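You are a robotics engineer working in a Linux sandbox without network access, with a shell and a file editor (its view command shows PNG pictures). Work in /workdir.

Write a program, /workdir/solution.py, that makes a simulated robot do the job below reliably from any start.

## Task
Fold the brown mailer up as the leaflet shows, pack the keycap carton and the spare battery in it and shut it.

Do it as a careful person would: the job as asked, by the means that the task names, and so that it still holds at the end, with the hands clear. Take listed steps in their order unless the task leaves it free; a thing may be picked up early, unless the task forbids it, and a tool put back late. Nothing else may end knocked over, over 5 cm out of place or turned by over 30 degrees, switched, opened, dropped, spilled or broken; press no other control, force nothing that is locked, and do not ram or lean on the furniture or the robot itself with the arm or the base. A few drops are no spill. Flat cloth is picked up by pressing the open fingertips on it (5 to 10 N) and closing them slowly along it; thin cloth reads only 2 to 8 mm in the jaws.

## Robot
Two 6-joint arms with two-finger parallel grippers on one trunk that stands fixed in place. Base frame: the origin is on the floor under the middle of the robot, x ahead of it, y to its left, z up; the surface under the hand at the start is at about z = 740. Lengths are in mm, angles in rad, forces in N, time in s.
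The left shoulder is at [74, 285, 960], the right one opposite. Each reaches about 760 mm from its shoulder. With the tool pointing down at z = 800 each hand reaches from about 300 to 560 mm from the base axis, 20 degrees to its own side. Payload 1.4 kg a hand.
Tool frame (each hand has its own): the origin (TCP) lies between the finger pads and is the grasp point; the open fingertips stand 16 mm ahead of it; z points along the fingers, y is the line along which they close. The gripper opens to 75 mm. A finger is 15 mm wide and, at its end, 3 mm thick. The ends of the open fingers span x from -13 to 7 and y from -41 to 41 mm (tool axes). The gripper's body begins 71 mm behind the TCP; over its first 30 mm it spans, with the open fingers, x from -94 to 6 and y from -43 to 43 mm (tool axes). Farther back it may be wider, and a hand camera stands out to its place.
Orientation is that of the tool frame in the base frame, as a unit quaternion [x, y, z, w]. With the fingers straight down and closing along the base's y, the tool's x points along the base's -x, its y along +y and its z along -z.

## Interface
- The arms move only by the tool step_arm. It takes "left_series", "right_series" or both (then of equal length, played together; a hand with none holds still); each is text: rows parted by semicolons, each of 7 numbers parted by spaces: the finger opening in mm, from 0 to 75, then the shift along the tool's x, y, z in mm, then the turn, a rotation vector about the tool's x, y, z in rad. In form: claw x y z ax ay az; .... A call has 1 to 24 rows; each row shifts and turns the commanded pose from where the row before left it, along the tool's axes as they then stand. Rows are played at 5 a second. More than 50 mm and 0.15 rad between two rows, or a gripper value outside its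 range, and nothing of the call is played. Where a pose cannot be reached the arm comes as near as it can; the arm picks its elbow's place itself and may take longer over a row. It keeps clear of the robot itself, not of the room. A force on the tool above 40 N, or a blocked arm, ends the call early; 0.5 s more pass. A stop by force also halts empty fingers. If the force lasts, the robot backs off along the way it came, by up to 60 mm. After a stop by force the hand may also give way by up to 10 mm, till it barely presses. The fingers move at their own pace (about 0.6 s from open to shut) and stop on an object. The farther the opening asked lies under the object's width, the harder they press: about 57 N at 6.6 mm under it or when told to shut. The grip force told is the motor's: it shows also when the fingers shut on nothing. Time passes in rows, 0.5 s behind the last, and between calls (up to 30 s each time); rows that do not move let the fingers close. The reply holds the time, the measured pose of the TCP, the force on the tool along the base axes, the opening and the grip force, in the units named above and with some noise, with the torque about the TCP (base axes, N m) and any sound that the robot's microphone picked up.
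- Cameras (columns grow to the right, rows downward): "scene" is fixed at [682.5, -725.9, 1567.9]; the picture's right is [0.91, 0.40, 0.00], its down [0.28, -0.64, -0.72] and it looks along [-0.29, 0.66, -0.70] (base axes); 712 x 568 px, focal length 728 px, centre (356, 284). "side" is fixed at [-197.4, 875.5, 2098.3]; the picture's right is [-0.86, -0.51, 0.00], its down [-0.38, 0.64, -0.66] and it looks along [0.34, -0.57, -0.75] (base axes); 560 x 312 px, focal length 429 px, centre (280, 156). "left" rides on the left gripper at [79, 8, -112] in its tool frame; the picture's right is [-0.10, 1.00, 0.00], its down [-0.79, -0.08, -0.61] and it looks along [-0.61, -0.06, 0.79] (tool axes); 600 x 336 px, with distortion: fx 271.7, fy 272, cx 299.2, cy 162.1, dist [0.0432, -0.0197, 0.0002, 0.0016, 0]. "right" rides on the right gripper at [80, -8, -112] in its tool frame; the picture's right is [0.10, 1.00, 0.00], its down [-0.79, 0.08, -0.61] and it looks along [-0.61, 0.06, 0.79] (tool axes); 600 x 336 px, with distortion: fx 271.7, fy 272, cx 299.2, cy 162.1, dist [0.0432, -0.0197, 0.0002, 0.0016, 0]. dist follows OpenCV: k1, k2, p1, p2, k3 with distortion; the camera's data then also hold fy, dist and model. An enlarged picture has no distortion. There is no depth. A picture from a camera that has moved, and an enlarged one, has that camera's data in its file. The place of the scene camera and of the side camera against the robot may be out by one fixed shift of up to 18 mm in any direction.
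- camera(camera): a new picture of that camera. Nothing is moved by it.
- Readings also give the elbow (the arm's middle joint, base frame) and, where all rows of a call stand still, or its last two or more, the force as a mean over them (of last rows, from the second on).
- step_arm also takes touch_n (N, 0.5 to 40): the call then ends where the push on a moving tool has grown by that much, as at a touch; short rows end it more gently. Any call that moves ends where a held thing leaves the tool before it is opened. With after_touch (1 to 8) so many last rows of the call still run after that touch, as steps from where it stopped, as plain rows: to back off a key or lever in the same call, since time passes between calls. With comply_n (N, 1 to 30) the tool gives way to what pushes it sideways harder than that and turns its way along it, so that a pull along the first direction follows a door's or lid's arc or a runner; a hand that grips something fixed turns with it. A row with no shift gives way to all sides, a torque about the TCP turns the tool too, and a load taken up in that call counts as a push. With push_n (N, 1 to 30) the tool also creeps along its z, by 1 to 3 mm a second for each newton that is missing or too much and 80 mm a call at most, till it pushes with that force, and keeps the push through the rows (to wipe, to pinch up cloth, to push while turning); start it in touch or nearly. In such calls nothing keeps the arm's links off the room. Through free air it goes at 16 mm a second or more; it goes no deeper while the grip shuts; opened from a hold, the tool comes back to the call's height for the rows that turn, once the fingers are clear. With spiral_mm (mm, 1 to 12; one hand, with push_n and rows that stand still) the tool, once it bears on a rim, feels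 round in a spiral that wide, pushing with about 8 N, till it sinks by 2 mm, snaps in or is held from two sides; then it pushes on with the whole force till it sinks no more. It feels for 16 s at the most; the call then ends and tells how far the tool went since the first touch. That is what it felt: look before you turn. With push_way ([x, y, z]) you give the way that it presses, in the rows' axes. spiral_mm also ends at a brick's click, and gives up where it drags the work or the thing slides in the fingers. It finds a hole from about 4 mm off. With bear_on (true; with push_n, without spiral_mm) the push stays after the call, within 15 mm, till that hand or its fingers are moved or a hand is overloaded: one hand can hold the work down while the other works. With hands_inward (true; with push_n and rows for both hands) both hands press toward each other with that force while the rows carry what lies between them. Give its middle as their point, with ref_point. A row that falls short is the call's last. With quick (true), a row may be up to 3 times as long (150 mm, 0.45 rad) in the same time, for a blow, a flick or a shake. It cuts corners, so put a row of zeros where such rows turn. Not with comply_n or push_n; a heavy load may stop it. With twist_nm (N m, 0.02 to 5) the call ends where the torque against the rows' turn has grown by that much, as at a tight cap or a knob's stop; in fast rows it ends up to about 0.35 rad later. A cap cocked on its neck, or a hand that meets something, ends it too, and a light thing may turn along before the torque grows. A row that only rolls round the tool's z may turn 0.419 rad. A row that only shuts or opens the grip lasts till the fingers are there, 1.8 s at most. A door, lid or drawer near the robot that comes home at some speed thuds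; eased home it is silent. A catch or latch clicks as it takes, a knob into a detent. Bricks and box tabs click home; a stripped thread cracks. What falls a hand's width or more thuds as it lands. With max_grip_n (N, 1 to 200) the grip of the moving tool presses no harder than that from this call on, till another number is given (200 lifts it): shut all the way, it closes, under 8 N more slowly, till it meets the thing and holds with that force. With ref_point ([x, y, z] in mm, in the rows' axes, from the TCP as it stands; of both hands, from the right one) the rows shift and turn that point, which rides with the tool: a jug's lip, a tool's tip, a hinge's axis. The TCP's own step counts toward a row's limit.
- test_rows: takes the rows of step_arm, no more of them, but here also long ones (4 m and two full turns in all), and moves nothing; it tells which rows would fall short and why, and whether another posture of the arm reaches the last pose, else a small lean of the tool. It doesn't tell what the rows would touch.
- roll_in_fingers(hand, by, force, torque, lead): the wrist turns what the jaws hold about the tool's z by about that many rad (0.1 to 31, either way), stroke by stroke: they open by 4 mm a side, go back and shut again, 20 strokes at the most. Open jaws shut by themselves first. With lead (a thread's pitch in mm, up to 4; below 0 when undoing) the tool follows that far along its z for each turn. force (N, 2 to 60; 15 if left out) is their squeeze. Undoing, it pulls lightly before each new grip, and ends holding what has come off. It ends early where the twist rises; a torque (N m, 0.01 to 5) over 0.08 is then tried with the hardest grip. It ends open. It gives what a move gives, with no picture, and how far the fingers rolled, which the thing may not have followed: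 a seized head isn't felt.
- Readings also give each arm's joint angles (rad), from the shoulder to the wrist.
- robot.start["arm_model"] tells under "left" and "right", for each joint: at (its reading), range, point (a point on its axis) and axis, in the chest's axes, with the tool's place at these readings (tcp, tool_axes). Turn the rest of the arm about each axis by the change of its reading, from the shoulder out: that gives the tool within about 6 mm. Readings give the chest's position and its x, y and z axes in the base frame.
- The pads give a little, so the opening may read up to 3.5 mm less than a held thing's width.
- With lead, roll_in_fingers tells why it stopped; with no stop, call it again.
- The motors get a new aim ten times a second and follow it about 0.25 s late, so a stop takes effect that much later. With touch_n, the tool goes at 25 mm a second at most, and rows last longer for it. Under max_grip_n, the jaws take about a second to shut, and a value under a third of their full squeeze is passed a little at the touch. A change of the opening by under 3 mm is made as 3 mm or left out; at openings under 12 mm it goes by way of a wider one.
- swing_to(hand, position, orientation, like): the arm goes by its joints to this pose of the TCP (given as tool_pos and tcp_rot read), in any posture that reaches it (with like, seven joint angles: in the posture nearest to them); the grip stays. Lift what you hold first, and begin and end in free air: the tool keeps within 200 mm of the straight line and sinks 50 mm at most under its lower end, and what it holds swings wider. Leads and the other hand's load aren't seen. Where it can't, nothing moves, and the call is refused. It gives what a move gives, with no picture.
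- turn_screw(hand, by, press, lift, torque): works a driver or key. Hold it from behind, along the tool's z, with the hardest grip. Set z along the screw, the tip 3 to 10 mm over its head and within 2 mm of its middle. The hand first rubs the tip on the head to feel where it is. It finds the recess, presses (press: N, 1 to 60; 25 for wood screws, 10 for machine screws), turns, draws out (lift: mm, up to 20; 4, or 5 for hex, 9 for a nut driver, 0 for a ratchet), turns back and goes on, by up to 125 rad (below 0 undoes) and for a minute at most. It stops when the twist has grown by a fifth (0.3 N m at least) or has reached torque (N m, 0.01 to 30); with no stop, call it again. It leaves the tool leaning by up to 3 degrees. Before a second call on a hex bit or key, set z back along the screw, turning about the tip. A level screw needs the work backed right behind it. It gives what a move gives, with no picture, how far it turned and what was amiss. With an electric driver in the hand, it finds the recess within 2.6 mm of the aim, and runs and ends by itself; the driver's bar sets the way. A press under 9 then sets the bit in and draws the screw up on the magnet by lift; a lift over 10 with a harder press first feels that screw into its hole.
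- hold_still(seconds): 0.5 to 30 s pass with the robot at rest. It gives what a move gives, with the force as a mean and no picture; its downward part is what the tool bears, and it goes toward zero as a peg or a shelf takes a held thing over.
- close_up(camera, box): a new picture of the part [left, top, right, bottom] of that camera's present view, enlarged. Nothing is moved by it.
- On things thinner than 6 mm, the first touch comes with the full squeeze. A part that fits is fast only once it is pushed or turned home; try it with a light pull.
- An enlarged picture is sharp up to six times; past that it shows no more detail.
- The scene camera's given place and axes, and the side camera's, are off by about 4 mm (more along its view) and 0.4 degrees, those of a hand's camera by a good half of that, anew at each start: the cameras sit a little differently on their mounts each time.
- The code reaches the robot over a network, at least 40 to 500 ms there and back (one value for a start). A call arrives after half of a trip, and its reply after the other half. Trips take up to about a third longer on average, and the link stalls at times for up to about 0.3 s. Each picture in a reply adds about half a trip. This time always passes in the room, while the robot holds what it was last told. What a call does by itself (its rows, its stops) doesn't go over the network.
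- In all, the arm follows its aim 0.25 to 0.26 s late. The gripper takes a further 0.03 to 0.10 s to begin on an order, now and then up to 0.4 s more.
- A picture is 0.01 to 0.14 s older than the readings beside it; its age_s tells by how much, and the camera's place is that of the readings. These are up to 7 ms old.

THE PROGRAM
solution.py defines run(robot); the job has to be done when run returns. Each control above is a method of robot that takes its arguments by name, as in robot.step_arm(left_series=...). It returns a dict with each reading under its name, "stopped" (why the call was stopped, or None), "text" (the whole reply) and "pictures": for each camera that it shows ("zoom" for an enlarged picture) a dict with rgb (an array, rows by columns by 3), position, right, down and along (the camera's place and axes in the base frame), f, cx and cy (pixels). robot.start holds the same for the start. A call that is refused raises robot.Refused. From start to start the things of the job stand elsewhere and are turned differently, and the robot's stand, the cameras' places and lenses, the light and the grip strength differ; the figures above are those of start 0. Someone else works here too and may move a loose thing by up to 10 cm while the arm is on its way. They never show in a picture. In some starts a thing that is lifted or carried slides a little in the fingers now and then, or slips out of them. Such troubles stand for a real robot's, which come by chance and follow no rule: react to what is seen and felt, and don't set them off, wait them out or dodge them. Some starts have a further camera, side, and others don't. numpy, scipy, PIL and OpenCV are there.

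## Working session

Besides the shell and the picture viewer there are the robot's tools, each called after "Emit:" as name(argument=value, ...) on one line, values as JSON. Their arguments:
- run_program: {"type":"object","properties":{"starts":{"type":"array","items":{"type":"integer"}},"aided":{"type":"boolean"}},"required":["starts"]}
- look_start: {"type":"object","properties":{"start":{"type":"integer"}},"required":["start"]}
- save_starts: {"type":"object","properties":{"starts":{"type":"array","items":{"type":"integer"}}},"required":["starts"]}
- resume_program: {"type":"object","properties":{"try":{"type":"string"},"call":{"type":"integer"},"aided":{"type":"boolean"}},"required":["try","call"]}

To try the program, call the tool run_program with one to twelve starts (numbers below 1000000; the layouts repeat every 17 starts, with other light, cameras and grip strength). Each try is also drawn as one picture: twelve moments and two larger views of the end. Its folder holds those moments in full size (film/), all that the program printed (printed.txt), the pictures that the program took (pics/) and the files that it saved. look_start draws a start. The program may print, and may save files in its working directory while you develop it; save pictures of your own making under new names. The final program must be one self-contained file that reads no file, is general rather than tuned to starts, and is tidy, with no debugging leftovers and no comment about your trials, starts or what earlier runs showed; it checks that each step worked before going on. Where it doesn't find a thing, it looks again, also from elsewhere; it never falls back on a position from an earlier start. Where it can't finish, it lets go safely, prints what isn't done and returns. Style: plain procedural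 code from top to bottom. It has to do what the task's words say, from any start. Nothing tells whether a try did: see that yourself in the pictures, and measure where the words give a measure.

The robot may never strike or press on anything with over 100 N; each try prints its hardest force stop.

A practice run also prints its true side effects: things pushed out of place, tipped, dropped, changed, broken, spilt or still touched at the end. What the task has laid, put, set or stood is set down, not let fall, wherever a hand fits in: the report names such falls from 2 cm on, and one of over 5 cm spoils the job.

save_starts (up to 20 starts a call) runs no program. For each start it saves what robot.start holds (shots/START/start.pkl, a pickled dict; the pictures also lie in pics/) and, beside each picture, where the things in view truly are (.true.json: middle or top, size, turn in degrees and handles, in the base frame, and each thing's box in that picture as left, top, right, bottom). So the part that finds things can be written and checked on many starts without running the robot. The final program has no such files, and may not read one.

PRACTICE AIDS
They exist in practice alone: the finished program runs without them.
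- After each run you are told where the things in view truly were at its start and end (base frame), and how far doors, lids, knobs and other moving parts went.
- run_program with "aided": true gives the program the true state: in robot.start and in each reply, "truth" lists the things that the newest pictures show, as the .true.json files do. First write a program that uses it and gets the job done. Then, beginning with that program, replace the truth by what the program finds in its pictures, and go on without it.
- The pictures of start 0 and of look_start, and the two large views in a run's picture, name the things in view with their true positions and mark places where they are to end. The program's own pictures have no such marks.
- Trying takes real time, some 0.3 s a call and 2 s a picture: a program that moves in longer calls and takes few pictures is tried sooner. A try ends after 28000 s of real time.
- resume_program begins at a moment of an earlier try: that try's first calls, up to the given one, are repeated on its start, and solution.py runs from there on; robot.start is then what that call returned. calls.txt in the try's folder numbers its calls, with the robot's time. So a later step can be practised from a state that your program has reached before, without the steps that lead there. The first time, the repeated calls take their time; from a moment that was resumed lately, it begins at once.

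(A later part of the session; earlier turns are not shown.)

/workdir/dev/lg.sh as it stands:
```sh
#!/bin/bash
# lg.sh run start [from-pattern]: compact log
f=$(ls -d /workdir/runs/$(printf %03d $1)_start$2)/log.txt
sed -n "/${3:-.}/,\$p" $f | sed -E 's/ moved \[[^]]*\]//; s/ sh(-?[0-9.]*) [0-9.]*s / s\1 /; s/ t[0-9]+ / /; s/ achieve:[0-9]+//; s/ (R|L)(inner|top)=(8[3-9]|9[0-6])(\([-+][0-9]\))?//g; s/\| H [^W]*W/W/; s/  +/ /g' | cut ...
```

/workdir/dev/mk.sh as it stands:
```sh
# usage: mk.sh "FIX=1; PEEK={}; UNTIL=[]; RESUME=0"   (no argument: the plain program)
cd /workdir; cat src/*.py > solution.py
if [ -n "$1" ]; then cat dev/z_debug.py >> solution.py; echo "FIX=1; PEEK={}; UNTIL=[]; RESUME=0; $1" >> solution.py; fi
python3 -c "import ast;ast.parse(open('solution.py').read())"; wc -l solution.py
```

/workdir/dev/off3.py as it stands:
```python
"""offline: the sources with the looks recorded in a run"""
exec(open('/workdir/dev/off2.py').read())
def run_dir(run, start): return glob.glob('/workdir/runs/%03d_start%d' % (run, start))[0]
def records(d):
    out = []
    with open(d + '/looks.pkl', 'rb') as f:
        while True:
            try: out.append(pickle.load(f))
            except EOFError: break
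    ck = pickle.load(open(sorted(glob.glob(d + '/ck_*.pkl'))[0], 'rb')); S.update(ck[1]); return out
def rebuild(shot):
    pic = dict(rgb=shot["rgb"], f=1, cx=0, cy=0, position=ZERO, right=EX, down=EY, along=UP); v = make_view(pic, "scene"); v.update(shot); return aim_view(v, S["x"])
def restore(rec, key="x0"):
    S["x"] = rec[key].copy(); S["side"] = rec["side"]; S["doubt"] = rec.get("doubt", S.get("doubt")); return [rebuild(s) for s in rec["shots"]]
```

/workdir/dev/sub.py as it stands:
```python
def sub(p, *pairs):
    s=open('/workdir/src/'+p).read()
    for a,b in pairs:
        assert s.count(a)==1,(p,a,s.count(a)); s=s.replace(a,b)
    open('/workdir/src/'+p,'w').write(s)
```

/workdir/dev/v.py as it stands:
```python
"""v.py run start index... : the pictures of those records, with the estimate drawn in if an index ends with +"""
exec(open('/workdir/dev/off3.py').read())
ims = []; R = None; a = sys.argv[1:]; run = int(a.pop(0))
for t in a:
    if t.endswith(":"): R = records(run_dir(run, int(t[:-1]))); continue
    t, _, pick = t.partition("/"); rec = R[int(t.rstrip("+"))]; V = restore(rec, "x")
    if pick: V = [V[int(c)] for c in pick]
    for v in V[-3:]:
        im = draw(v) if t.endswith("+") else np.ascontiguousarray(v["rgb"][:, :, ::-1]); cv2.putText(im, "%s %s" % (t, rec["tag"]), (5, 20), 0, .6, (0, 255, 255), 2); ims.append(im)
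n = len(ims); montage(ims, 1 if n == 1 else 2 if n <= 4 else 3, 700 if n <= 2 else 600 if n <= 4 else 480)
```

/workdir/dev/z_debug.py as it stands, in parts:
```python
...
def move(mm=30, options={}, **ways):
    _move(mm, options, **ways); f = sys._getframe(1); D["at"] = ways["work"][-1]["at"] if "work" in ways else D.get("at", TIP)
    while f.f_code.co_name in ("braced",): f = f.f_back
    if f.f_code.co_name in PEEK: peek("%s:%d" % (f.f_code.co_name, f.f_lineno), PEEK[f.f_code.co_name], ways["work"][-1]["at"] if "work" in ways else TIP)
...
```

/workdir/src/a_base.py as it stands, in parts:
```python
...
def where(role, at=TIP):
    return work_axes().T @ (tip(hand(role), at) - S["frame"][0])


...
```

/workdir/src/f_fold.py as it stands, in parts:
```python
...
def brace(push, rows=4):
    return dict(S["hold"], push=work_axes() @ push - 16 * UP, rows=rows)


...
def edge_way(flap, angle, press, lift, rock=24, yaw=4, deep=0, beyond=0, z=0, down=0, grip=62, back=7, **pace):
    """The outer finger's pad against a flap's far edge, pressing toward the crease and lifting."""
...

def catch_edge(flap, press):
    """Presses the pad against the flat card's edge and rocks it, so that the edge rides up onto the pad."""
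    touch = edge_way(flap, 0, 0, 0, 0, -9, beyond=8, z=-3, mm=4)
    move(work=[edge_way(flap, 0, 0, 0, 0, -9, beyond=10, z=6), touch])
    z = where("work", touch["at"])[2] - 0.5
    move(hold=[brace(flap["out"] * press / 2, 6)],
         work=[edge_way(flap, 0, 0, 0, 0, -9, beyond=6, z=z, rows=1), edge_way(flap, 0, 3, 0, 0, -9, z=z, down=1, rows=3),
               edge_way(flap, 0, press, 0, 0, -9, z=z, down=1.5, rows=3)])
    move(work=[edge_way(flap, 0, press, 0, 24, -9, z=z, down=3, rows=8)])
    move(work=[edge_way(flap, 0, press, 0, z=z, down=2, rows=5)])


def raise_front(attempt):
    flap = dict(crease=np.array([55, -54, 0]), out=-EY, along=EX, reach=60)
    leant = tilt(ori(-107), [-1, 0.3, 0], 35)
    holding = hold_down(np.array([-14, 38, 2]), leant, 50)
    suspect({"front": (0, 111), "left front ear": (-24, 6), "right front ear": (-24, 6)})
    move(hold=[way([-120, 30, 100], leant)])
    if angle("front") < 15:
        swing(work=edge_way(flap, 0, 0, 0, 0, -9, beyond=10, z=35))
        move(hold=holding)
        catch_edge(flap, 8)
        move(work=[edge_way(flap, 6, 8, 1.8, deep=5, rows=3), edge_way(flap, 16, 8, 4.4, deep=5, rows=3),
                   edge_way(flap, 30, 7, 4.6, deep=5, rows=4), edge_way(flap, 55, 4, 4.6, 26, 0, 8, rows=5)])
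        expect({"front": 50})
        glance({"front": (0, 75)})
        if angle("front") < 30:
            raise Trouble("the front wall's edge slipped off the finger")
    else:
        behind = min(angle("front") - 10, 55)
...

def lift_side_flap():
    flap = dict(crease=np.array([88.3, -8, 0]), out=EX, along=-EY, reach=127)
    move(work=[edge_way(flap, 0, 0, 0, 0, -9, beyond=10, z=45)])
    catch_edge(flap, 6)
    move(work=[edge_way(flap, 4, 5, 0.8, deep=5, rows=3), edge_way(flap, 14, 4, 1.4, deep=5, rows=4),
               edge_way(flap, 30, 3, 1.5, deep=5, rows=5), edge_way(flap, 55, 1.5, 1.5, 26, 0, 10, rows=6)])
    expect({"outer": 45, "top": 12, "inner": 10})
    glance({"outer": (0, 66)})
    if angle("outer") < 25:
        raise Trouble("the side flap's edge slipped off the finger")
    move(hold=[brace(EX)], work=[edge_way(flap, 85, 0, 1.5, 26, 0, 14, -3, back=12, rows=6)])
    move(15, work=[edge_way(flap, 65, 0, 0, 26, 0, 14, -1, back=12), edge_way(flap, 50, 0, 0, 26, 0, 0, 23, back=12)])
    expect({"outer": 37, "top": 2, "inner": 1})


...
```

Emit:
resume_program(try="090_start20", call=104, aided=true)

```text
start 20: the program ran to its end; ended at 219 s after 27 calls; force stops 0; side effects: none; picture: runs/091_start20/film.png
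truly, at the start (base frame, mm): brown mailer middle [421.0, -114.0, 741.0], turned -165.0 degrees; keycap carton middle [299.0, -404.0, 748.0], turned 76.0 degrees; brown mailer inside top [422.0, -118.0, 743.0], turned -165.0 degrees; spare battery middle [291.0, 126.0, 749.0], turned 150.0 degrees; brown mailer right back ear middle [337.0, -222.0, 741.0], turned to 0.0 degrees (shut 90.0, open 0.0); brown mailer right lid wing middle [367.0, -302.0, 741.0], turned to 0.0 degrees (shut 90.0, open 0.0); brown mailer right outer wall middle [306.0, -144.0, 741.0], turned to -0.0 degrees (shut 90.0, open 0.0); brown mailer right wall top middle [273.0, -153.0, 741.0], turned to 0.0 degrees (shut 90.0, open 0.0); brown mailer right inner wall middle [241.0, -161.0, 741.0], turned to 0.0 degrees (shut 90.0, open 0.0); brown mailer right front ear middle [295.0, -61.0, 741.0], turned to -0.0 degrees (shut 90.0, open 0.0); brown mailer back wall middle [442.0, -196.0, 741.0], turned to -0.0 degrees (shut 90.0, open 0.0); brown mailer lid middle [463.0, -276.0, 741.0], turned to -0.0 degrees (shut 90.0, open 0.0); brown mailer front wall middle [400.0, -33.0, 741.0], turned to 0.0 degrees (shut 90.0, open 0.0); brown mailer tuck flap middle [483.0, -353.0, 741.0], turned to -0.0 degrees (shut 90.0, open 0.0); brown mailer left back ear middle [547.0, -167.0, 741.0], turned to 0.0 degrees (shut 90.0, open 0.0); brown mailer left front ear middle [505.0, -6.0, 741.0], turned to -0.0 degrees (shut 90.0, open 0.0)
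truly, at the end (base frame, mm): brown mailer middle [343.0, -58.0, 742.0], turned -96.0 degrees; keycap carton middle [299.0, -404.0, 748.0], turned 76.0 degrees; brown mailer inside top [347.0, -58.0, 743.0], turned -96.0 degrees; spare battery middle [383.0, 329.0, 749.0], turned -180.0 degrees; brown mailer left outer wall middle [357.0, 61.0, 742.0], turned to 0.1 degrees (shut 90.0, open 0.0); brown mailer left wall top middle [361.0, 94.0, 742.0], turned to -0.1 degrees (shut 90.0, open 0.0); brown mailer right outer wall middle [330.0, -176.0, 742.0], turned to 0.4 degrees (shut 90.0, open 0.0); brown mailer right wall top middle [326.0, -210.0, 742.0], turned to -0.1 degrees (shut 90.0, open 0.0); brown mailer left front ear middle [273.0, 60.0, 742.0], turned to 0.3 degrees (shut 90.0, open 0.0); brown mailer left inner wall middle [364.0, 127.0, 742.0], turned to 0.1 degrees (shut 90.0, open 0.0); brown mailer right front ear middle [249.0, -156.0, 742.0], turned to 0.4 degrees (shut 90.0, open 0.0); brown mailer right inner wall middle [323.0, -243.0, 742.0], turned to 0.1 degrees (shut 90.0, open 0.0); brown mailer left back ear middle [438.0, 41.0, 742.0], turned to 0.2 degrees (shut 90.0, open 0.0); brown mailer right back ear middle [414.0, -175.0, 742.0], turned to 0.2 degrees (shut 90.0, open 0.0); brown mailer front wall middle [260.0, -48.0, 742.0], turned to -0.0 degrees (shut 90.0, open 0.0); brown mailer back wall middle [428.0, -67.0, 742.0], turned to 0.0 degrees (shut 90.0, open 0.0)
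truly, parts that move: brown mailer right back ear turns from 90 (shut) to 0 (open) degrees: 0 at the start, 0 to 0.2 on the way, 0.2 at the end; brown mailer right lid wing turns from 90 (shut) to 0 (open) degrees: 0 at the start, -0.1 to 0.2 on the way, 0.1 at the end; brown mailer right outer wall turns from 90 (shut) to 0 (open) degrees: -0 at the start, -0.1 to 0.4 on the way, 0.4 at the end; brown mailer right wall top turns from 90 (shut) to 0 (open) degrees: 0 at the start, -0.2 to 0 on the way, -0.1 at the end; brown mailer right inner wall turns from 90 (shut) to 0 (open) degrees: 0 at the start, 0 to 0.2 on the way, 0.1 at the end; brown mailer right front ear turns from 90 (shut) to 0 (open) degrees: -0 at the start, -0 to 0.5 on the way, 0.4 at the end; brown mailer back wall turns from 90 (shut) to 0 (open) degrees: -0 at the start, -0.1 to 0.1 on the way, 0 at the end; brown mailer lid turns from 90 (shut) to 0 (open) degrees: -0 at the start, -0 to 0.1 on the way, -0 at the end
```

```bash
cd /workdir; cut -c1-200 runs/091_start20/log.txt; python3 dev/v.py 91 20: 1 2 3 4 5 6
```

```text
resumed achieve fold the front wall R 104 miss 2.7
== achieve fold the front wall R #104 t173
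  peek0 #106 raise_front:1062 box [-1  0] +0 | H -118 34 100 (-0 -0 -1) W 116 -18 148 (0.2 0.9 -2.3) g0 lag -1 -1 3
  peek1 #109 raise_front:1065 box [-1  0] +0 | H -9 38 3 (-0 2 -17) W 52 -97 41 (0.7 1.1 -1.8) g62 lag -2 -4 2
  peek2 #111 catch_edge:1048 box [-1  0] +0 | H -10 38 2 (-0 1 -17) W 54 -124 1 (0.4 1.3 -2.8) g62 lag -1 -2 4
  peek3 #113 catch_edge:1050 box [-1  0] +0 | H -7 39 3 (-1 -3 -17) W 34 -67 8 (-0.1 1.3 -1.3) g62 lag -21 47 8
  peek4 #115 catch_edge:1053 box [-1  0] +0 | H -7 39 3 (-1 -3 -17) W 41 -67 15 (-0.9 2.5 -3.1) g62 lag -14 47 14
  peek5 #117 catch_edge:1054 box [-1  0] +0 | H -7 39 3 (-1 -3 -17) W 36 -61 16 (-1.3 2.3 -3.7) g62 lag -19 53 16
  peek6 #119 raise_front:1067 box [ 0 -1] +0 | H -7 39 3 (-1 -3 -18) W 41 -48 64 (-1.3 2.3 -4.1) g62 lag -14 41 15
 look7 #120 t198 raise_front:1070 sh0.43 0.2s box [334 -57 -96] moved [-2  0  0] err [-1.3 -0.5  0.1] front=-0 | H -7 39 3 (-1 -3 -18) W 41 -48 64 (-1.3 2.3 -4.1) g62 lag -14 41 15
fold the front wall: the front wall's edge slipped off the finger
 look8 #126 t211 achieve:1686 sh0.50 1.1s box [335 -58 -96] moved [1 0 0] err [-0.4 -0.8  0. ] Rfe=0 front=-0 Lfe=0 
Stopped: could not fold the front wall. Not done: the front and back walls, the ears, the side walls, packing, shutting the lid.
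  peek9 #131 end box [ 0 -1] +0 | H -110 -13 144 (-0 0 -0) W 116 -17 153 (-0.3 0.8 -3.6) g8 lag 1 2 4
done t217 calls 131 real 40
```

View /workdir/pics/v.png

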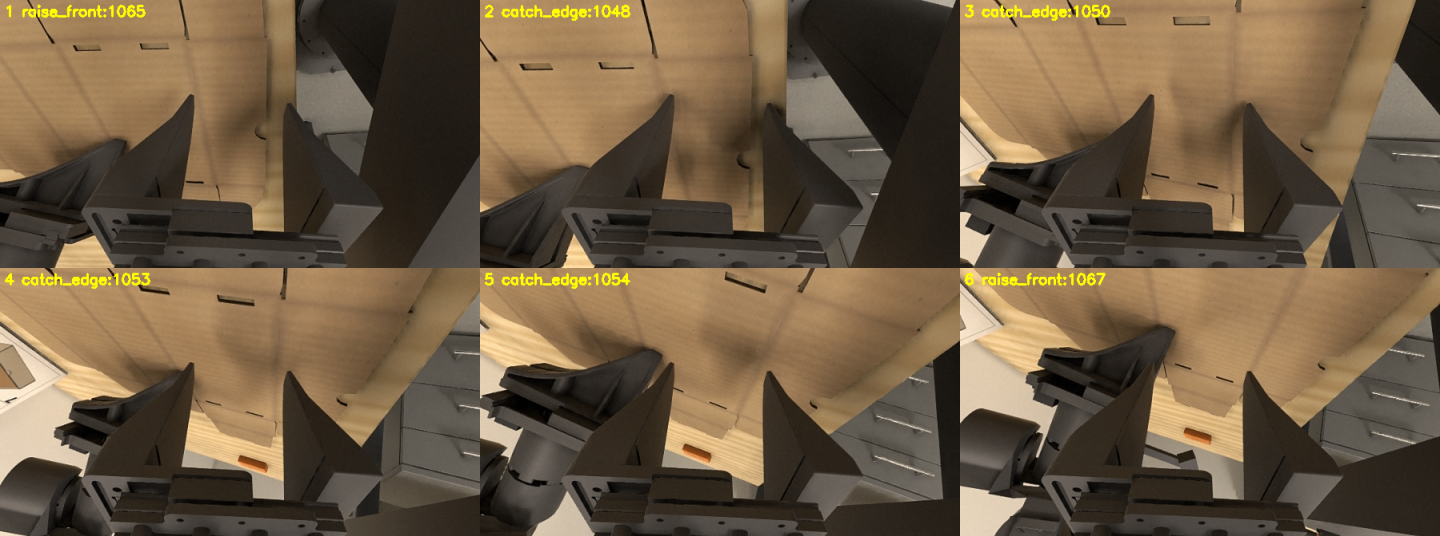

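```bash
cd /workdir; python3 - <<'E'
exec(open('dev/sub.py').read())
sub('f_fold.py',
('''def catch_edge(flap, press):
    """Presses the pad against the flat card's edge and rocks it, so that the edge rides up onto the pad."""
    touch = edge_way(flap, 0, 0, 0, 0, -9, beyond=8, z=-3, mm=4)
    move(work=[edge_way(flap, 0, 0, 0, 0, -9, beyond=10, z=6), touch])
    z = where("work", touch["at"])[2] - 0.5
    move(hold=[brace(flap["out"] * press / 2, 6)],
         work=[edge_way(flap, 0, 0, 0, 0, -9, beyond=6, z=z, rows=1), edge_way(flap, 0, 3, 0, 0, -9, z=z, down=1, rows=3),
               edge_way(flap, 0, press, 0, 0, -9, z=z, down=1.5, rows=3)])
''','''def catch_edge(flap, press, attempt):
    """Feels for the table, presses the pad against the flat card's edge and rocks it, so that the edge rides up onto the pad."""
    touch = edge_way(flap, 0, 0, 0, 0, -9, beyond=8, z=-9 - attempt, mm=4)
    move(work=[edge_way(flap, 0, 0, 0, 0, -9, beyond=10, z=6), touch])
    z = max(where("work", touch["at"])[2], -4) - 0.5 - 1.5 * attempt
    move(hold=[brace(flap["out"] * press / 2, 6)],
         work=[edge_way(flap, 0, 0, 0, 0, -9, beyond=6, z=z, down=2, rows=1), edge_way(flap, 0, 3, 0, 0, -9, z=z, down=2, rows=3),
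               edge_way(flap, 0, press, 0, 0, -9, z=z, down=2, rows=3)])
'''),
("catch_edge(flap, 8)","catch_edge(flap, 8, attempt)"),
("def lift_side_flap():","def lift_side_flap(attempt):"),
("catch_edge(flap, 6)","catch_edge(flap, 6, attempt)"),
("        lift_side_flap()","        lift_side_flap(attempt)"))
E
bash dev/mk.sh 'FIX=0; PEEK=dict(catch_edge=("work",), raise_back=("work",)); UNTIL=["slide_mailer  6"]; RESUME=90'
```

```text
1862 solution.py
```

Emit:
resume_program(try="090_start20", call=104, aided=true)

```text
start 20: the program ran to its end; ended at 333 s after 72 calls; force stops 0; side effects: none; picture: runs/092_start20/film.png
truly, at the start (base frame, mm): brown mailer middle [421.0, -114.0, 741.0], turned -165.0 degrees; keycap carton middle [299.0, -404.0, 748.0], turned 76.0 degrees; brown mailer inside top [422.0, -118.0, 743.0], turned -165.0 degrees; spare battery middle [291.0, 126.0, 749.0], turned 150.0 degrees; brown mailer right back ear middle [337.0, -222.0, 741.0], turned to 0.0 degrees (shut 90.0, open 0.0); brown mailer right lid wing middle [367.0, -302.0, 741.0], turned to 0.0 degrees (shut 90.0, open 0.0); brown mailer right outer wall middle [306.0, -144.0, 741.0], turned to -0.0 degrees (shut 90.0, open 0.0); brown mailer right wall top middle [273.0, -153.0, 741.0], turned to 0.0 degrees (shut 90.0, open 0.0); brown mailer right inner wall middle [241.0, -161.0, 741.0], turned to 0.0 degrees (shut 90.0, open 0.0); brown mailer right front ear middle [295.0, -61.0, 741.0], turned to -0.0 degrees (shut 90.0, open 0.0); brown mailer back wall middle [442.0, -196.0, 741.0], turned to -0.0 degrees (shut 90.0, open 0.0); brown mailer lid middle [463.0, -276.0, 741.0], turned to -0.0 degrees (shut 90.0, open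 0.0); brown mailer front wall middle [400.0, -33.0, 741.0], turned to 0.0 degrees (shut 90.0, open 0.0); brown mailer tuck flap middle [483.0, -353.0, 741.0], turned to -0.0 degrees (shut 90.0, open 0.0); brown mailer left back ear middle [547.0, -167.0, 741.0], turned to 0.0 degrees (shut 90.0, open 0.0); brown mailer left front ear middle [505.0, -6.0, 741.0], turned to -0.0 degrees (shut 90.0, open 0.0)
truly, at the end (base frame, mm): brown mailer middle [347.0, -61.0, 741.0], turned -94.0 degrees; keycap carton middle [299.0, -404.0, 748.0], turned 76.0 degrees; brown mailer inside top [351.0, -61.0, 743.0], turned -94.0 degrees; spare battery middle [383.0, 329.0, 749.0], turned -180.0 degrees; brown mailer left lid wing middle [442.0, 33.0, 848.0], turned to 0.2 degrees (shut 90.0, open 0.0); brown mailer right lid wing middle [429.0, -165.0, 848.0], turned to 1.2 degrees (shut 90.0, open 0.0); brown mailer right front ear middle [276.0, -165.0, 769.0], turned to -10.2 degrees (shut 90.0, open 0.0); brown mailer left front ear middle [289.0, 52.0, 769.0], turned to -10.2 degrees (shut 90.0, open 0.0); brown mailer left back ear middle [416.0, 44.0, 770.0], turned to -9.9 degrees (shut 90.0, open 0.0); brown mailer right back ear middle [402.0, -173.0, 770.0], turned to -9.9 degrees (shut 90.0, open 0.0); brown mailer right outer wall middle [339.0, -179.0, 742.0], turned to 0.1 degrees (shut 90.0, open 0.0); brown mailer left outer wall middle [354.0, 58.0, 742.0], turned to 0.0 degrees (shut 90.0, open 0.0); brown mailer lid middle [435.0, -66.0, 848.0], turned to -21.6 degrees (shut 90.0, open 0.0); brown mailer left wall top middle [357.0, 92.0, 742.0], turned to -0.1 degrees (shut 90.0, open 0.0); brown mailer right wall top middle [337.0, -213.0, 742.0],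 turned to -0.1 degrees (shut 90.0, open 0.0); brown mailer left inner wall middle [359.0, 125.0, 742.0], turned to 0.1 degrees (shut 90.0, open 0.0)
truly, parts that move: brown mailer right back ear turns from 90 (shut) to 0 (open) degrees: 0 at the start, -23.2 to 0.2 on the way, -9.9 at the end; brown mailer right lid wing turns from 90 (shut) to 0 (open) degrees: 0 at the start, 0 to 7.1 on the way, 1.2 at the end; brown mailer right outer wall turns from 90 (shut) to 0 (open) degrees: -0 at the start, -0 to 0.5 on the way, 0.1 at the end; brown mailer right wall top turns from 90 (shut) to 0 (open) degrees: 0 at the start, -0.1 to 0 on the way, -0.1 at the end; brown mailer right inner wall turns from 90 (shut) to 0 (open) degrees: 0 at the start, 0 to 0.1 on the way, 0.1 at the end; brown mailer right front ear turns from 90 (shut) to 0 (open) degrees: -0 at the start, -23.3 to 0.4 on the way, -10.2 at the end; brown mailer back wall turns from 90 (shut) to 0 (open) degrees: -0 at the start, -0 to 144.8 on the way, 81.9 at the end; brown mailer lid turns from 90 (shut) to 0 (open) degrees: -0 at the start, -44.1 to 13.9 on the way, -21.6 at the end
```

```bash
cd /workdir; cut -c1-200 runs/092_start20/log.txt; for s in 18 21 25 30 33 22 23 31; do W=200 dev/lg.sh 90 $s "back wall" | sed -n '2,/slide_mailer/p' | grep -v "==" | grep -v " lag \[" ; done
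```

```text
resumed achieve fold the front wall R 104 miss 2.7
== achieve fold the front wall R #104 t173
  peek0 #109 catch_edge:1048 box [-1  0] +0 | H -10 38 3 (-0 1 -18) W 52 -126 0 (0.8 2.4 -7.6) g62 lag -3 -4 9
  peek1 #111 catch_edge:1050 box [-1  0] +0 | H -7 40 4 (-1 -3 -18) W 33 -68 7 (0.1 1.3 -1.1) g62 lag -22 46 8
  peek2 #113 catch_edge:1053 box [-1  0] +0 | H -7 40 4 (-1 -3 -18) W 41 -66 14 (-1.5 2.9 -4.0) g62 lag -14 48 15
  peek3 #115 catch_edge:1054 box [-1  0] +0 | H -7 40 4 (-1 -3 -18) W 37 -62 15 (-1.1 1.9 -2.9) g62 lag -18 52 15
 look4 #117 t197 raise_front:1070 sh0.44 0.2s box [334 -57 -96] moved [-2  0  0] err [-1.3 -0.5  0.1] front=-0 | H -7 40 4 (-1 -3 -18) W 41 -48 64 (-1.1 2.1 -3.4) g62 lag -14 41 14
fold the front wall: the front wall's edge slipped off the finger
   lag [ 2. -2. -1.] [ 1. -1.  4.]
 look5 #123 t210 achieve:1686 sh0.52 1.1s box [335 -59 -96] moved [ 1 -2  0] err [-1.4 -2.  -0.1] Rfe=0 front=-0 Lfe=0 
  peek6 #128 catch_edge:1048 box [-2  0] +0 | H -8 39 3 (0 2 -17) W 53 -124 0 (0.5 2.4 -8.7) g62 lag -2 -2 10
  peek7 #130 catch_edge:1050 box [-2  1] +0 | H -6 40 3 (-1 -3 -17) W 51 -115 1 (0.5 9.4 -3.7) g63 lag -4 -1 3
  peek8 #132 catch_edge:1053 box [-1  2] +1 front=4 | H -6 41 3 (-1 -3 -17) W 53 -112 1 (-1.4 10.0 -8.2) g63 lag -2 2 3
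  peek9 #134 catch_edge:1054 box [-1  3] +1 | H -6 41 3 (-1 -3 -17) W 54 -110 0 (-1.9 9.1 -7.2) g63 lag -1 4 2
 look10 #136 t235 raise_front:1070 sh0.27 0.2s box [336 -61 -95] moved [ 0 -2  1] err [-3.9 -1.8 -0.7] front=52 | H -5 44 4 (-1 -3 -18) W 57 -88 51 (-1.9 7.6 -5.6) g62 lag 2 1 2
 look11 #145 t261 achieve:1686 sh0.43 1.1s box [339 -60 -93] moved [3 0 1] err [-0.5 -1.4  0.7] Rfe=-10 front=86 Lfe=-10 
== achieve fold the back wall R #145 t261
  peek12 #148 raise_back:1117 box [-1  0] -1 front=78 | H 4 -14 9 (0 2 -16) W 173 121 109 (0.2 0.4 -0.6) g0 lag 3 1 -1
  peek13 #150 raise_back:1119 box [-1  0] -1 | H 4 -14 8 (1 2 -16) W 95 210 1 (0.4 -0.2 -0.6) g62 lag -0 4 2
  peek14 #152 raise_back:1120 box [-1 -1] -1 | H 1 -13 9 (1 4 -16) W 92 209 1 (-1.2 -4.7 -1.2) g63 lag -3 4 2
  peek15 #154 raise_back:1121 box [-1 -1] -1 Rwing=7 lid=14 back=24 | H 1 -14 9 (2 4 -15) W 93 182 85 (-1.4 -5.1 -2.0) g63 lag -2 6 -0
  peek16 #156 raise_back:1122 box [-1 -1] -1 Rwing=1 lid=-2 back=5 | H 2 -16 7 (0 2 -16) W 110 213 44 (-0.1 0.7 -1.4) g62 lag 2 -0 2
 look17 #157 t285 raise_back:1124 sh0.40 0.1s box [338 -59 -93] moved [-1  2  0] err [-0.5  0.1  0.4] back=5(-2) front=78(+5) | H 2 -16 7 (0 2 -16) W 110 213 44 (-0.1 0.7 -1.4) g62 lag 2 -0 2
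  peek18 #159 raise_back:1131 box [-1 -1] -1 | H 2 -16 7 (0 2 -16) W 87 214 5 (-1.0 -3.4 -2.9) g0 lag 4 4 -1
  peek19 #162 raise_back:1133 box [-1 -1] -1 Rbe=-14 lid=-40 back=142 Lbe=-14 | H 2 -16 7 (0 2 -17) W 62 8 44 (-2.4 -6.4 -13.7) g0 lag 0 -2 10
   #164 the left forearm leant on something, up to 8 N
  peek20 #165 raise_back:1135 box [-1 -2] -1 Rbe=-17 Lbe=-17 | H 2 -16 8 (0 2 -17) W 177 -8 111 (0.4 0.5 -1.3) g0 lag -3 2 1
   #166 the left forearm leant on something, up to 8 N
  peek21 #167 raise_back:1137 box [0 0] -1 lid=-22 back=82 Lbe=-10 | H -59 -3 90 (-0 1 -0) W 177 -8 111 (0.5 0.4 -1.0) g0 lag -3 2 1
 look22 #171 t324 achieve:1686 sh0.40 2.6s box [340 -60 -93] moved [ 2 -1  0] err [ 0.3 -0.2  0.8] Rbe=-10 lid=-22(-2) Lbe=-10 
Stopped: stopping before slide_mailer  6. Not done: the front and back walls, the ears, the side walls, packing, shutting the lid.
  peek23 #176 end box [0 0] -1 | H -111 -16 147 (0 1 -1) W 112 -19 147 (0.1 0.8 -1.8) g8 lag -1 0 1
done t331 calls 176 real 177
 look13 #150 raise_back:1124 s0.74 box [343 -60 -93] err [ 2.1 1.2 -0.7] back=3 front=76(+9) W 108 214 45 (0.0 -0.3 -0.1) g62 lag 0 0 2
 #155 the left forearm leant on something, up to 8 N
 #156 the left forearm leant on something, up to 8 N
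 look14 #160 s0.59 box [347 -61 -91] err [1.6 0.7 0.4] Rbe=-9(-2) lid=-20 Lbe=-9 
 look8 #103 raise_back:1124 s0.74 box [339 -60 -94] err [-0.9 1. -0.4] front=75(+10) back=4(-2) W 109 214 40 (0.4 0.4 -0.2) g62 lag 1 0 -2
 #106 the left forearm leant on something, up to 4 N
 #108 the left forearm leant on something, up to 9 N
 #109 the left forearm leant on something, up to 8 N
 look9 #113 s0.53 box [344 -61 -91] err [-1.3 0.8 0.1] Rbe=-10(-4) lid=-21 Lbe=-10(-2) 
 look10 #119 raise_back:1124 s0.34 box [346 -58 -93] err [ 0.8 0.1 -0.8] front=73(+13) back=4(-2) W 108 214 43 (-0.3 0.2 -0.4) g62 lag 0 0 0
 #124 the left forearm leant on something, up to 8 N
 #125 the left forearm leant on something, up to 8 N
 look11 #129 s0.52 box [348 -59 -91] err [-1. -0.1 0. ] Rbe=-13(-3) Lbe=-13(-2) lid=-21(-2) 
 look11 #130 raise_back:1124 s0.71 box [343 -61 -91] err [ 0.5 1.4 -0.6] front=75(+10) back=4(-2) W 109 213 43 (-0.1 -0.4 0.5) g62 lag 1 -0 -0
 #133 the left forearm leant on something, up to 4 N
 #135 the left forearm leant on something, up to 7 N
 #136 the left forearm leant on something, up to 7 N
 look12 #140 s0.64 box [345 -62 -91] err [ 0. -0.6 0.1] Rbe=-13(-3) Lbe=-13 lid=-21 
 look7 #101 slide_mailer:977 s0.53 box [335 -61 -94] err [-1.1 -0.4 -0.2] front=86 
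 look8 #108 raise_back:1124 s0.71 box [337 -60 -94] err [1.4 0.1 0.1] front=71(+12) back=4 W 110 213 43 (-0.3 -0.0 -0.2) g62 lag 2 -0 1
 #111 the left forearm leant on something, up to 5 N
 #113 the left forearm leant on something, up to 8 N
 #114 the left forearm leant on something, up to 8 N
 look9 #118 s0.60 box [339 -63 -92] err [-0.8 -1.5 0.2] Rbe=-14 Lbe=-14 lid=-20 
 look12 #149 raise_back:1124 s0.24 box [346 -59 268] err [ 0.5 -0.1 0.2] back=4(-2) front=76(+8) W 110 214 44 (-0.3 -0.3 0.1) g62 lag 2 1 1
 #154 the left forearm leant on something, up to 8 N
 #155 the left forearm leant on something, up to 8 N
 look13 #159 s0.56 box [349 -60 269] err [ 0.2 0.5 -0.3] Lbe=-10 lid=-20 Rbe=-10 
 look9 #108 raise_back:1124 s0.65 box [348 -61 -93] err [ 1.7 -1.3 -0.2] front=75(+10) back=4(-2) W 109 215 44 (-0.2 -0.3 -0.2) g62 lag 1 2 2
fold the back wall: the lid's edge slipped off the finger
 look10 #114 s0.46 box [346 -63 -93] err [-0.7 -1.9 -0.3] TILT 2 Rbe=0 front=75(+2) back=4(-4) Lbe=0 
 look11 #121 raise_back:1124 s0.70 box [348 -61 -93] err [ 1.4 -0.5 -0.3] front=74(+3) back=5 W 110 215 44 (-0.6 0.2 -0.7) g62 lag 2 2 1
 #126 the left forearm leant on something, up to 8 N
 #127 the left forearm leant on something, up to 8 N
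 look12 #131 s0.51 box [352 -63 -92] err [ 0.6 -1.9 -0.5] Rbe=-13(-4) Lbe=-13 lid=-22(-2) 
 look9 #121 slide_mailer:977 s0.52 box [337 -61 -93] err [ 0.8 -0.6 -0.7] front=85 
 look10 #128 raise_back:1124 s0.44 box [337 -60 -93] err [ 0.3 0.3 -0.6] front=75(+8) back=4 W 109 215 42 (-0.2 -0.2 0.1) g62 lag 1 1 -0
 #131 the left forearm leant on something, up to 4 N
 #133 the left forearm leant on something, up to 7 N
 #134 the left forearm leant on something, up to 7 N
 look11 #138 s0.53 box [340 -61 -92] err [ 0.7 -0.6 -0.3] Rbe=-12(-2) Lbe=-12 lid=-21 
```

```bash
cd /workdir; python3 - <<'E'
exec(open('dev/sub.py').read())
sub('f_fold.py',
('''    move(work=[edge_way(flap, 0, 0, 0, 0, -9, beyond=10, z=6), touch])
    z = max(where("work", touch["at"])[2], -4) - 0.5 - 1.5 * attempt
''','''    move(work=[edge_way(flap, 0, 0, 0, 0, -9, beyond=10, z=10)])
    floats = np.clip(where("work", touch["at"])[2] - 10, -2, 5)
    move(work=[touch])
    z = max(where("work", touch["at"])[2], -4) - floats - 0.5 - 1.5 * attempt
'''))
E
cat dev/dry2.py dev/t19.py; W=170 dev/lg.sh 90 23 "handle carton pack" | head -12; cat src/b_model.py | sed -n 30,72p
```

```text
"""dry run of the sources: reach, joint limits and clearances"""
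import sys, glob, pickle
src = "".join(open(f).read() for f in sorted(glob.glob('/workdir/src/*.py'))); exec(compile(src, 'solution.py', 'exec'))
_c = open('/workdir/dev/clear.py').read(); _c = _c[:_c.index('def check(')].replace("fk(h, q, True)", "chain(h, q)").replace("[.3, .5, .1]", "np.array([.3, .5, .1])"); exec(_c)
np.set_printoptions(precision=1, suppress=True, linewidth=200)
FREE = 20; ALL = False
def setup(d='/workdir/runs/067_start0'):
    st = pickle.load(open(d + '/start.pkl', 'rb')); begin(type("R", (), dict(start=st)))
def play(Q, **kw):
    n = max(len(s) for s in Q.values()); lim = {}; near = {}; gp = cg = (999, 0); dqm = (0, 0, ''); zmin = xmin = 999
    tree, N = scene_tree({k: round(S["x"][i]) for k, i in CREASE.items()}); bp, bR = np.r_[S["x"][BOX:BOX + 2], TABLE], turn(UP, S["x"][BOX + 2])
    for k in range(n):
        for h, st in Q.items():
            q, dq, g, F = st[min(k, len(st) - 1)]; S["q"][h] = q; S["push"][h] = F; S["grip"][h] = g; S["sent"][h] = q + dq
        if k % 2 and k < n - 1: continue
        X = {}; C = {}
        for h in HANDS:
            q = S["q"][h]; Xw, back = arm_pts(h, q, 2 * round(S["grip"][h] / 2)); X[h] = (Xw - bp) @ bR; C[h] = arm_pts(h, S["sent"][h], 2 * round(S["grip"][h] / 2))[0]
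            if h not in Q: continue
            dqm = max(dqm, (np.degrees(np.abs(S["sent"][h] - q).max()), np.degrees(np.linalg.norm(rotvec(fk(h, q)[1] @ fk(h, S["sent"][h])[1].T))), h[0]))
            L = S["arm"][h]["limits"]; qs = S["sent"][h]; m = np.minimum(qs - L[:, 0], L[:, 1] - qs); lim[h] = min(lim.get(h, (9, 0)), (m.min(), m.argmin()))
            zmin = min(zmin, X[h][back > 80, 2].min()); low = C[h][C[h][:, 2] < 915]; xmin = min(xmin, low[:, 0].min() if len(low) else 999)
            if tree:
                d, i = tree.query(X[h][back > FREE], distance_upper_bound=16); ok = np.isfinite(d)
                for p in set(N[i[ok]]): key = h[0] + ":" + p.replace(" ", ""); near[key] = min(near.get(key, (99,)), (d[ok][N[i[ok]] == p].min() - 1.5, k))
        gp = min(gp, (cKDTree(X["left"]).query(X["right"], distance_upper_bound=80)[0].min(), k)); cg = min(cg, (cKDTree(C["left"]).query(C["right"], distance_upper_bound=80)[0].min(), k))
    f = sys._getframe(2)
    t = " ".join(filter(None, [" ".join("%s-lim%.2f(j%d)" % (h[0], *v) for h, v in lim.items() if v[0] < .1), "gap%.0f@%d" % gp if gp[0] < 25 else "", "CMD%.0f@%d" % cg if cg[0] < 25 else "", "dq%.1f/%.1f%s" % dqm if dqm[0] > 11 else "", "z%.0f" % zmin if zmin < 20 else "", "x%.0f" % xmin if xmin < 180 else "", " ".join("%s %.0f@%d" % (k, *v) for k, v in sorted(near.items(), key=lambda t: t[1]) if v[0] < 6)]))
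    if t or ALL: print("  %s:%d rows %d" % (f.f_code.co_name, f.f_lineno, n), t)
    D["rows"] += n + 3
D = dict(rows=0)
def look(): use_frame(S["x"][BOX:BOX + 3]); return [None] * 3
def glance(r, c=0): pass
def wait(s): pass
def true_joints(h): return S["q"].get(h, read_joints(h))
def at(pose, **angles):
    S["x"][BOX:BOX + 3] = pose; use_frame(pose); expect({k.replace("_", " "): v for k, v in angles.items()})
def go(f, *a):
    print(f.__name__, S["side"])
    try: f(*a)
    except Trouble as t: print("  TROUBLE", t, [(x.name, x.lineno) for x in __import__("traceback").extract_tb(t.__traceback__)][1:3])
    rest()
exec(open('/workdir/dev/dry2.py').read())
gap = lambda h: 2; held = lambda n: True; photograph = lambda c: None
def fit_item(v, n, p, b=0): return (np.array(p, float) if abs(p[2]) < 400 else np.r_[p[:2], 0 if n == "battery" else 90]), 1
for n, pose in (("battery",(586,277,-62)),("carton",(558,-89,154)),("carton",(546,-409,48)),("carton",(491,-503,28)),("battery",(177,440,56)),("battery",(235,229,59)),("battery",(260,241,21)),("battery",(291,126,-30)),("battery",(287,200,63)),("battery",(322,237,-27)),("carton",(299,-404,76)),("battery",(529,231,74)),("carton",(600,-300,70))):
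    setup(); at([378,0,-90], front=90, back=90, lid=-20, **{s + k: 90 for s in ("left ", "right ") for k in SIDE_WALL}); rest(); S["locked"] = {1}; S["support"] = S["room"] = np.full((180, 300), 500.); S["swept"] = np.zeros((20,3)); b = carry(np.array([-48, 4, 0.]), ZERO, S["x"][BOX:BOX+3]); S["battery"] = np.r_[b[:2], 0]; S[n] = np.array(pose, float); S["side"] = 1 if n == "carton" else -1
    print(n, pose, "lean %.0f" % grasp(n)[1], end=" "); go(pack, n)
setup(); at([378,0,-90]); rest()
for h in HANDS:
    out = 1 if h == "left" else -1
    for x, y, roll in ((330, 380, 90), (300, 300, 180), (400, 300, 180), (300, 280, -90), (330, 260, 90)):
        print(h, x, y, roll, "%.1f" % posture(h, spot([x, y * out, TABLE + 200], ori(roll * out), 0))[1])
key, st, d = pickle.load(open('/workdir/runs/085_start10/ck_27.pkl', 'rb')); setup(); S.update(st); S["side"] = 1
print(spare_place("carton"), margin("support", spare_place("carton")), clearance("carton", spare_place("carton")), out_of_the_way("carton")); go(put_aside, "carton"); print(grasp("carton")[1], out_of_the_way("carton"))
== handle carton pack #295 t571
 item29 #297 locate:1341 carton [ 522.3 -302. 30. ] clar 0.94 err [7.3 4.9 0.2] z 8 tilt 0 
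 look30 #309 pack:1461 s-0.33 box [ 298 -142 -91] err [ -33.4 -331. 45.7] lid=-17(-7) 
 item31 #309 pack:1461 carton [380.6 -25.9 93. ] clar 0.81 err [-0.4 -2.9 2.2] z 100 tilt 1 
 look32 #325 pack:1469 s-0.32 box [ 299 -185 -90] err [ -32.2 -373.9 45.7] front=89(-4) back=90(+4) lid=-18(-6) 
 item33 #325 pack:1469 carton [ 296. -166. 88.] clar 0.49 err [ 2.1 -6. -0.8] z 8 tilt 0 
 look34 #330 handle:1413 s-0.30 box [ 299 -165 -90] err [ -31.7 -353.5 45.9] front=89(-5) back=90(+4) lid=-21(-5) 
== achieve fold the lid's wing R #330 t616
fold the lid's wing: the right arm cannot reach
 look35 #335 s-0.19 box [ 299 -169 -91] err [ -31.8 -357.4 45.4] Rwing=0(+39) front=89(-5) back=90(+4) lid=-21(+42) 
fold the lid's wing: the right arm cannot reach
 look36 #340 s-0.19 box [ 300 -169 -90] err [ -30.8 -357.4 46.2] Rwing=0(+62) front=89(-6) back=90(+4) lid=-21(+42) 


def border_points(ring, step=4):
    """Points along an outline, with the outward direction at each."""
    ring, points = np.array(ring, float), []
    for a, b in zip(ring, np.roll(ring, -1, 0)):
        count = int(np.linalg.norm(b - a) / step)
        points += [[*(a + (b - a) * (i + 0.5) / count), *unit(b - a)[::-1] * [1, -1]] for i in range(count)]
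    return np.array(points)


def rim_table():
    """Rows of panel number, x, y, outward x, y and whether it is the panel's own crease; and masks of the panels' faces."""
    rows, faces = [], np.zeros((len(NAMES), 420, 460), np.uint8)
    for i, (name, (parent, at, out, outline)) in enumerate(PANELS.items()):
        cv2.fillPoly(faces[i], [np.round((np.array(outline) + [230, 130]) * 8).astype(np.int32)], 1, shift=3)
        for point in np.vstack([border_points(ring) for ring in [outline] + (SLOTS if parent is None else [])]):
            if not any(abs((point[:2] - c[1]) @ c[2]) < 0.3 for c in PANELS.values() if c[0] == name):
                rows.append([i, *point, parent is not None and abs((point[:2] - at) @ out) < 0.3])
    return np.array(rows), faces


def carried_by():
    """carried[i, j] is 1 where panel i turns with the crease of panel j."""
    carried = np.eye(len(NAMES))
    for i, name in enumerate(NAMES[1:], 1):
        carried[i] += carried[NAMES.index(PANELS[name][0])]
    return carried[:, 1:]


RIM, FACES = rim_table()
CARRIED = carried_by()


def folded(angles, R=np.eye(3), p=ZERO):
    """Each panel's turn and shift for these crease angles; the flat card's middle plane is at z = 1.5."""
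    poses = {"floor": (R, p)}
    for name, (parent, at, out, _) in list(PANELS.items())[1:]:
        Q, crease, (R, p) = turn([out[1], -out[0], 0], angles.get(name, 0)), np.array([*at, 1.5]), poses[parent]
        poses[name] = R @ Q, R @ (crease - Q @ crease) + p
    return poses
```

```bash
cd /workdir; sed -n '1,/^def check/p' dev/clear.py | cut -c1-260; grep -n "^def " src/c_see.py; sed -n '/^def carry/,/^def agreement/p' src/c_see.py | head -70
```

```text
import cv2, itertools
from functools import lru_cache
from scipy.spatial import cKDTree
def grid(a, b, s=5): return np.linspace(a, b, max(2, int(abs(b - a) / s) + 1))
@lru_cache(None)
def hand_pts(h, g):
    P = []
    for b in grid(0, 87, 4):
        t = min(24, 2.5 + .167 * b if b < 27 else 7 + .4 * (b - 27))
        for x in grid(max(-94, -6 - .93 * b - max(0, b - 47) * .4), 6.5, 6):
            for y in (g / 2, g / 2 + t): P += [(x, y, 16 - b), (x, -y, 16 - b)]
    for x in grid(-94, 6, 8):
        for y in grid(-43, 43, 8): P += [(x, y, -71), (x, y, -101)]
    for z in grid(-101, -195, 10):
        for a in grid(0, 6.1, .35): P.append((-44.5 + 33 * np.cos(a), 33 * np.sin(a), z))
    c = np.array([79, 8 if h == "left" else -8, -112.]); al = np.array([-.61, 0, .79]); dn = np.array([-.79, 0, -.61])
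    for a in (-13, 0, 13):
        for b in (-13, 0, 13):
            for d in (-28, -14, 0): P.append(c + a * dn + [0, b, 0] + d * al)
    for t in grid(0, 1, .08):
        for y in (-6, 6): P.append(np.array([-10, y, -115]) * (1 - t) + (c - 20 * al + [0, y, 0]) * t)
    return np.array(P, float)
def cyl(a, b, r):
    R = frame(b - a, [.3, .5, .1]); t = np.linspace(0, 2 * np.pi, 16, endpoint=False); ring = r * (np.outer(np.cos(t), R[:, 0]) + np.outer(np.sin(t), R[:, 1]))
    return np.vstack([a + (b - a) * s + ring for s in grid(0, 1, 12 / np.linalg.norm(b - a))] + [a + ring / 2, b + ring / 2])
def arm_pts(h, q, g):
    p, R, pts, axs = fk(h, q, True); P = hand_pts(h, g); w = p + R @ [-44.5, 0, -166]; d = unit(pts[4] - w)
    A = [P @ R.T + p, cyl(w - 40 * d, w + 90 * d, 33), cyl(pts[3] - 35 * axs[3], pts[3] + 35 * axs[3], 33), cyl(pts[3], w + 30 * d, 30), cyl(pts[3], pts[2], 42)]
    X = np.vstack(A); back = np.r_[16 - P[:, 2], np.full(len(X) - len(P), 300)]
    return X, back
FLAT = {}
for n, (_, _, _, o) in PANELS.items():
    o = np.array(o, "f4"); lo, hi = o.min(0), o.max(0)
    FLAT[n] = np.array([(x, y, 1.5) for x in grid(lo[0], hi[0], 3) for y in grid(lo[1], hi[1], 3) if cv2.pointPolygonTest(o, (float(x), float(y)), True) > -.5])
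_T = {}
def scene_tree(angles):
    key = repr(angles)
    if key not in _T:
        P = []; N = []
        for angle in angles if isinstance(angles, list) else [angles]:
            T = folded(angle)
            for n in PANELS:
                if abs(T[n][0][2, 2] - 1) + abs(T[n][1][2]) > .01: P.append(FLAT[n] @ T[n][0].T + T[n][1]); N += [n] * len(P[-1])
        _T[key] = (cKDTree(np.vstack(P)) if P else None, np.array(N))
    return _T[key]
def check(h, angles, p, R, g, at, free=25):
14:def make_view(picture, camera):
32:def twist(axis, point):
36:def aim_view(view, x, own=np.zeros(6)):
49:def project(view, points, hands=True):
62:def pixel(view, uv):
67:def sample(image, uv):
74:def panel_poses(x):
79:def visible_edges(x, eye):
103:def in_picture(view, x):
111:def edge_offsets(view, uv, along, width):
123:def edge_rows(view, x, width, seen_at=None):
143:def carry(points, old, new):
148:def fit(views, doubt, widths=(3, 3, 2, 2, 1.5, 1.5, 1, 1, 1), learn=False):
172:def evidence(view, reach):
187:def direction_bin(along):
191:def agreement(views, x, reach=2):
201:def top_view(view, image, grid):
206:def table_grid(height, cell):
211:def outline_scores(view, yaws, cell=4):
226:def best_pose(scores, yaws, cell=4):
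231:def find_blank(views):
239:def fit_blank(views):
def carry(points, old, new):
    """Points that ride along as the mailer goes from one pose to another."""
    return (points - [old[0], old[1], 0]) @ turn(UP, new[2] - old[2]).T + [new[0], new[1], 0]


def fit(views, doubt, widths=(3, 3, 2, 2, 1.5, 1.5, 1, 1, 1), learn=False):
    """Draws the estimate onto the pictures' edges; doubt is how far the mailer's pose and angles may be out."""
    count = SIZE + 6 * len(views)
    prior = np.diag(1 / np.r_[np.ones(BOX), doubt, np.repeat([view["doubt"] for view in views], 6)] ** 2)
    prior[:BOX, :BOX] = np.linalg.inv(S["doubt"])
    first = np.r_[S["x"], np.zeros(count - SIZE)]
    x = first.copy()
    for width in widths:
        H, pull = prior.copy(), prior @ (first - x)
        for i, view in enumerate(views):
            own, k = slice(SIZE + 6 * i, SIZE + 6 * i + 6), SLOT[view["camera"]] + 6 * (view["camera"] in HANDS)
            rows, miss, weight = edge_rows(aim_view(view, x, x[own]), x, width, view.get("seen at") if width > 4 else None)
            J = np.hstack([rows, np.zeros((len(rows), count - SIZE))])
            J[:, own] = rows[:, k:k + 6]
            H += J.T @ (J * weight[:, None])
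            pull += J.T @ (weight * miss)
        x += np.linalg.solve(H, pull)
    spread = np.linalg.inv(H)
    S["x"][BOX:] = x[BOX:SIZE]
    if learn:
        S["x"][:BOX], S["doubt"] = x[:BOX], spread[:BOX, :BOX]
    return np.sqrt(np.diag(spread))[BOX:SIZE]


def evidence(view, reach):
    """For each direction, from -1 to 1 at each pixel: does an edge run that way within reach pixels?"""
    if reach not in view:
        smooth = cv2.GaussianBlur(view["colour"], (0, 0), 0.8)
        dx, dy = cv2.Sobel(smooth, -1, 1, 0) / 8, cv2.Sobel(smooth, -1, 0, 1) / 8
        xx, xy, yy = [cv2.GaussianBlur((a * b).sum(2) * ~view["dark"], (0, 0), 1.2) for a, b in ((dx, dx), (dx, dy), (dy, dy))]
        maps = []
        for c, s in zip(*cos_sin(np.arange(BINS) * 360 / BINS)):
            lined_up = np.sqrt(np.maximum(float(c) * (yy - xx) - 2 * float(s) * xy - 0.6 * (xx + yy), 0) / 0.4)
            near = cv2.dilate(lined_up, cv2.getStructuringElement(cv2.MORPH_ELLIPSE, (2 * reach - 1,) * 2))
            maps.append(cv2.GaussianBlur(np.clip(np.log2(near / 0.025 + 1e-3), -1, 1), (0, 0), 0.5 * reach))
        view[reach] = np.array(maps)
    return view[reach]


def direction_bin(along):
    return np.round(np.arctan2(along[..., 1], along[..., 0]) / np.pi * BINS).astype(int) % BINS


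def agreement(views, x, reach=2):
```

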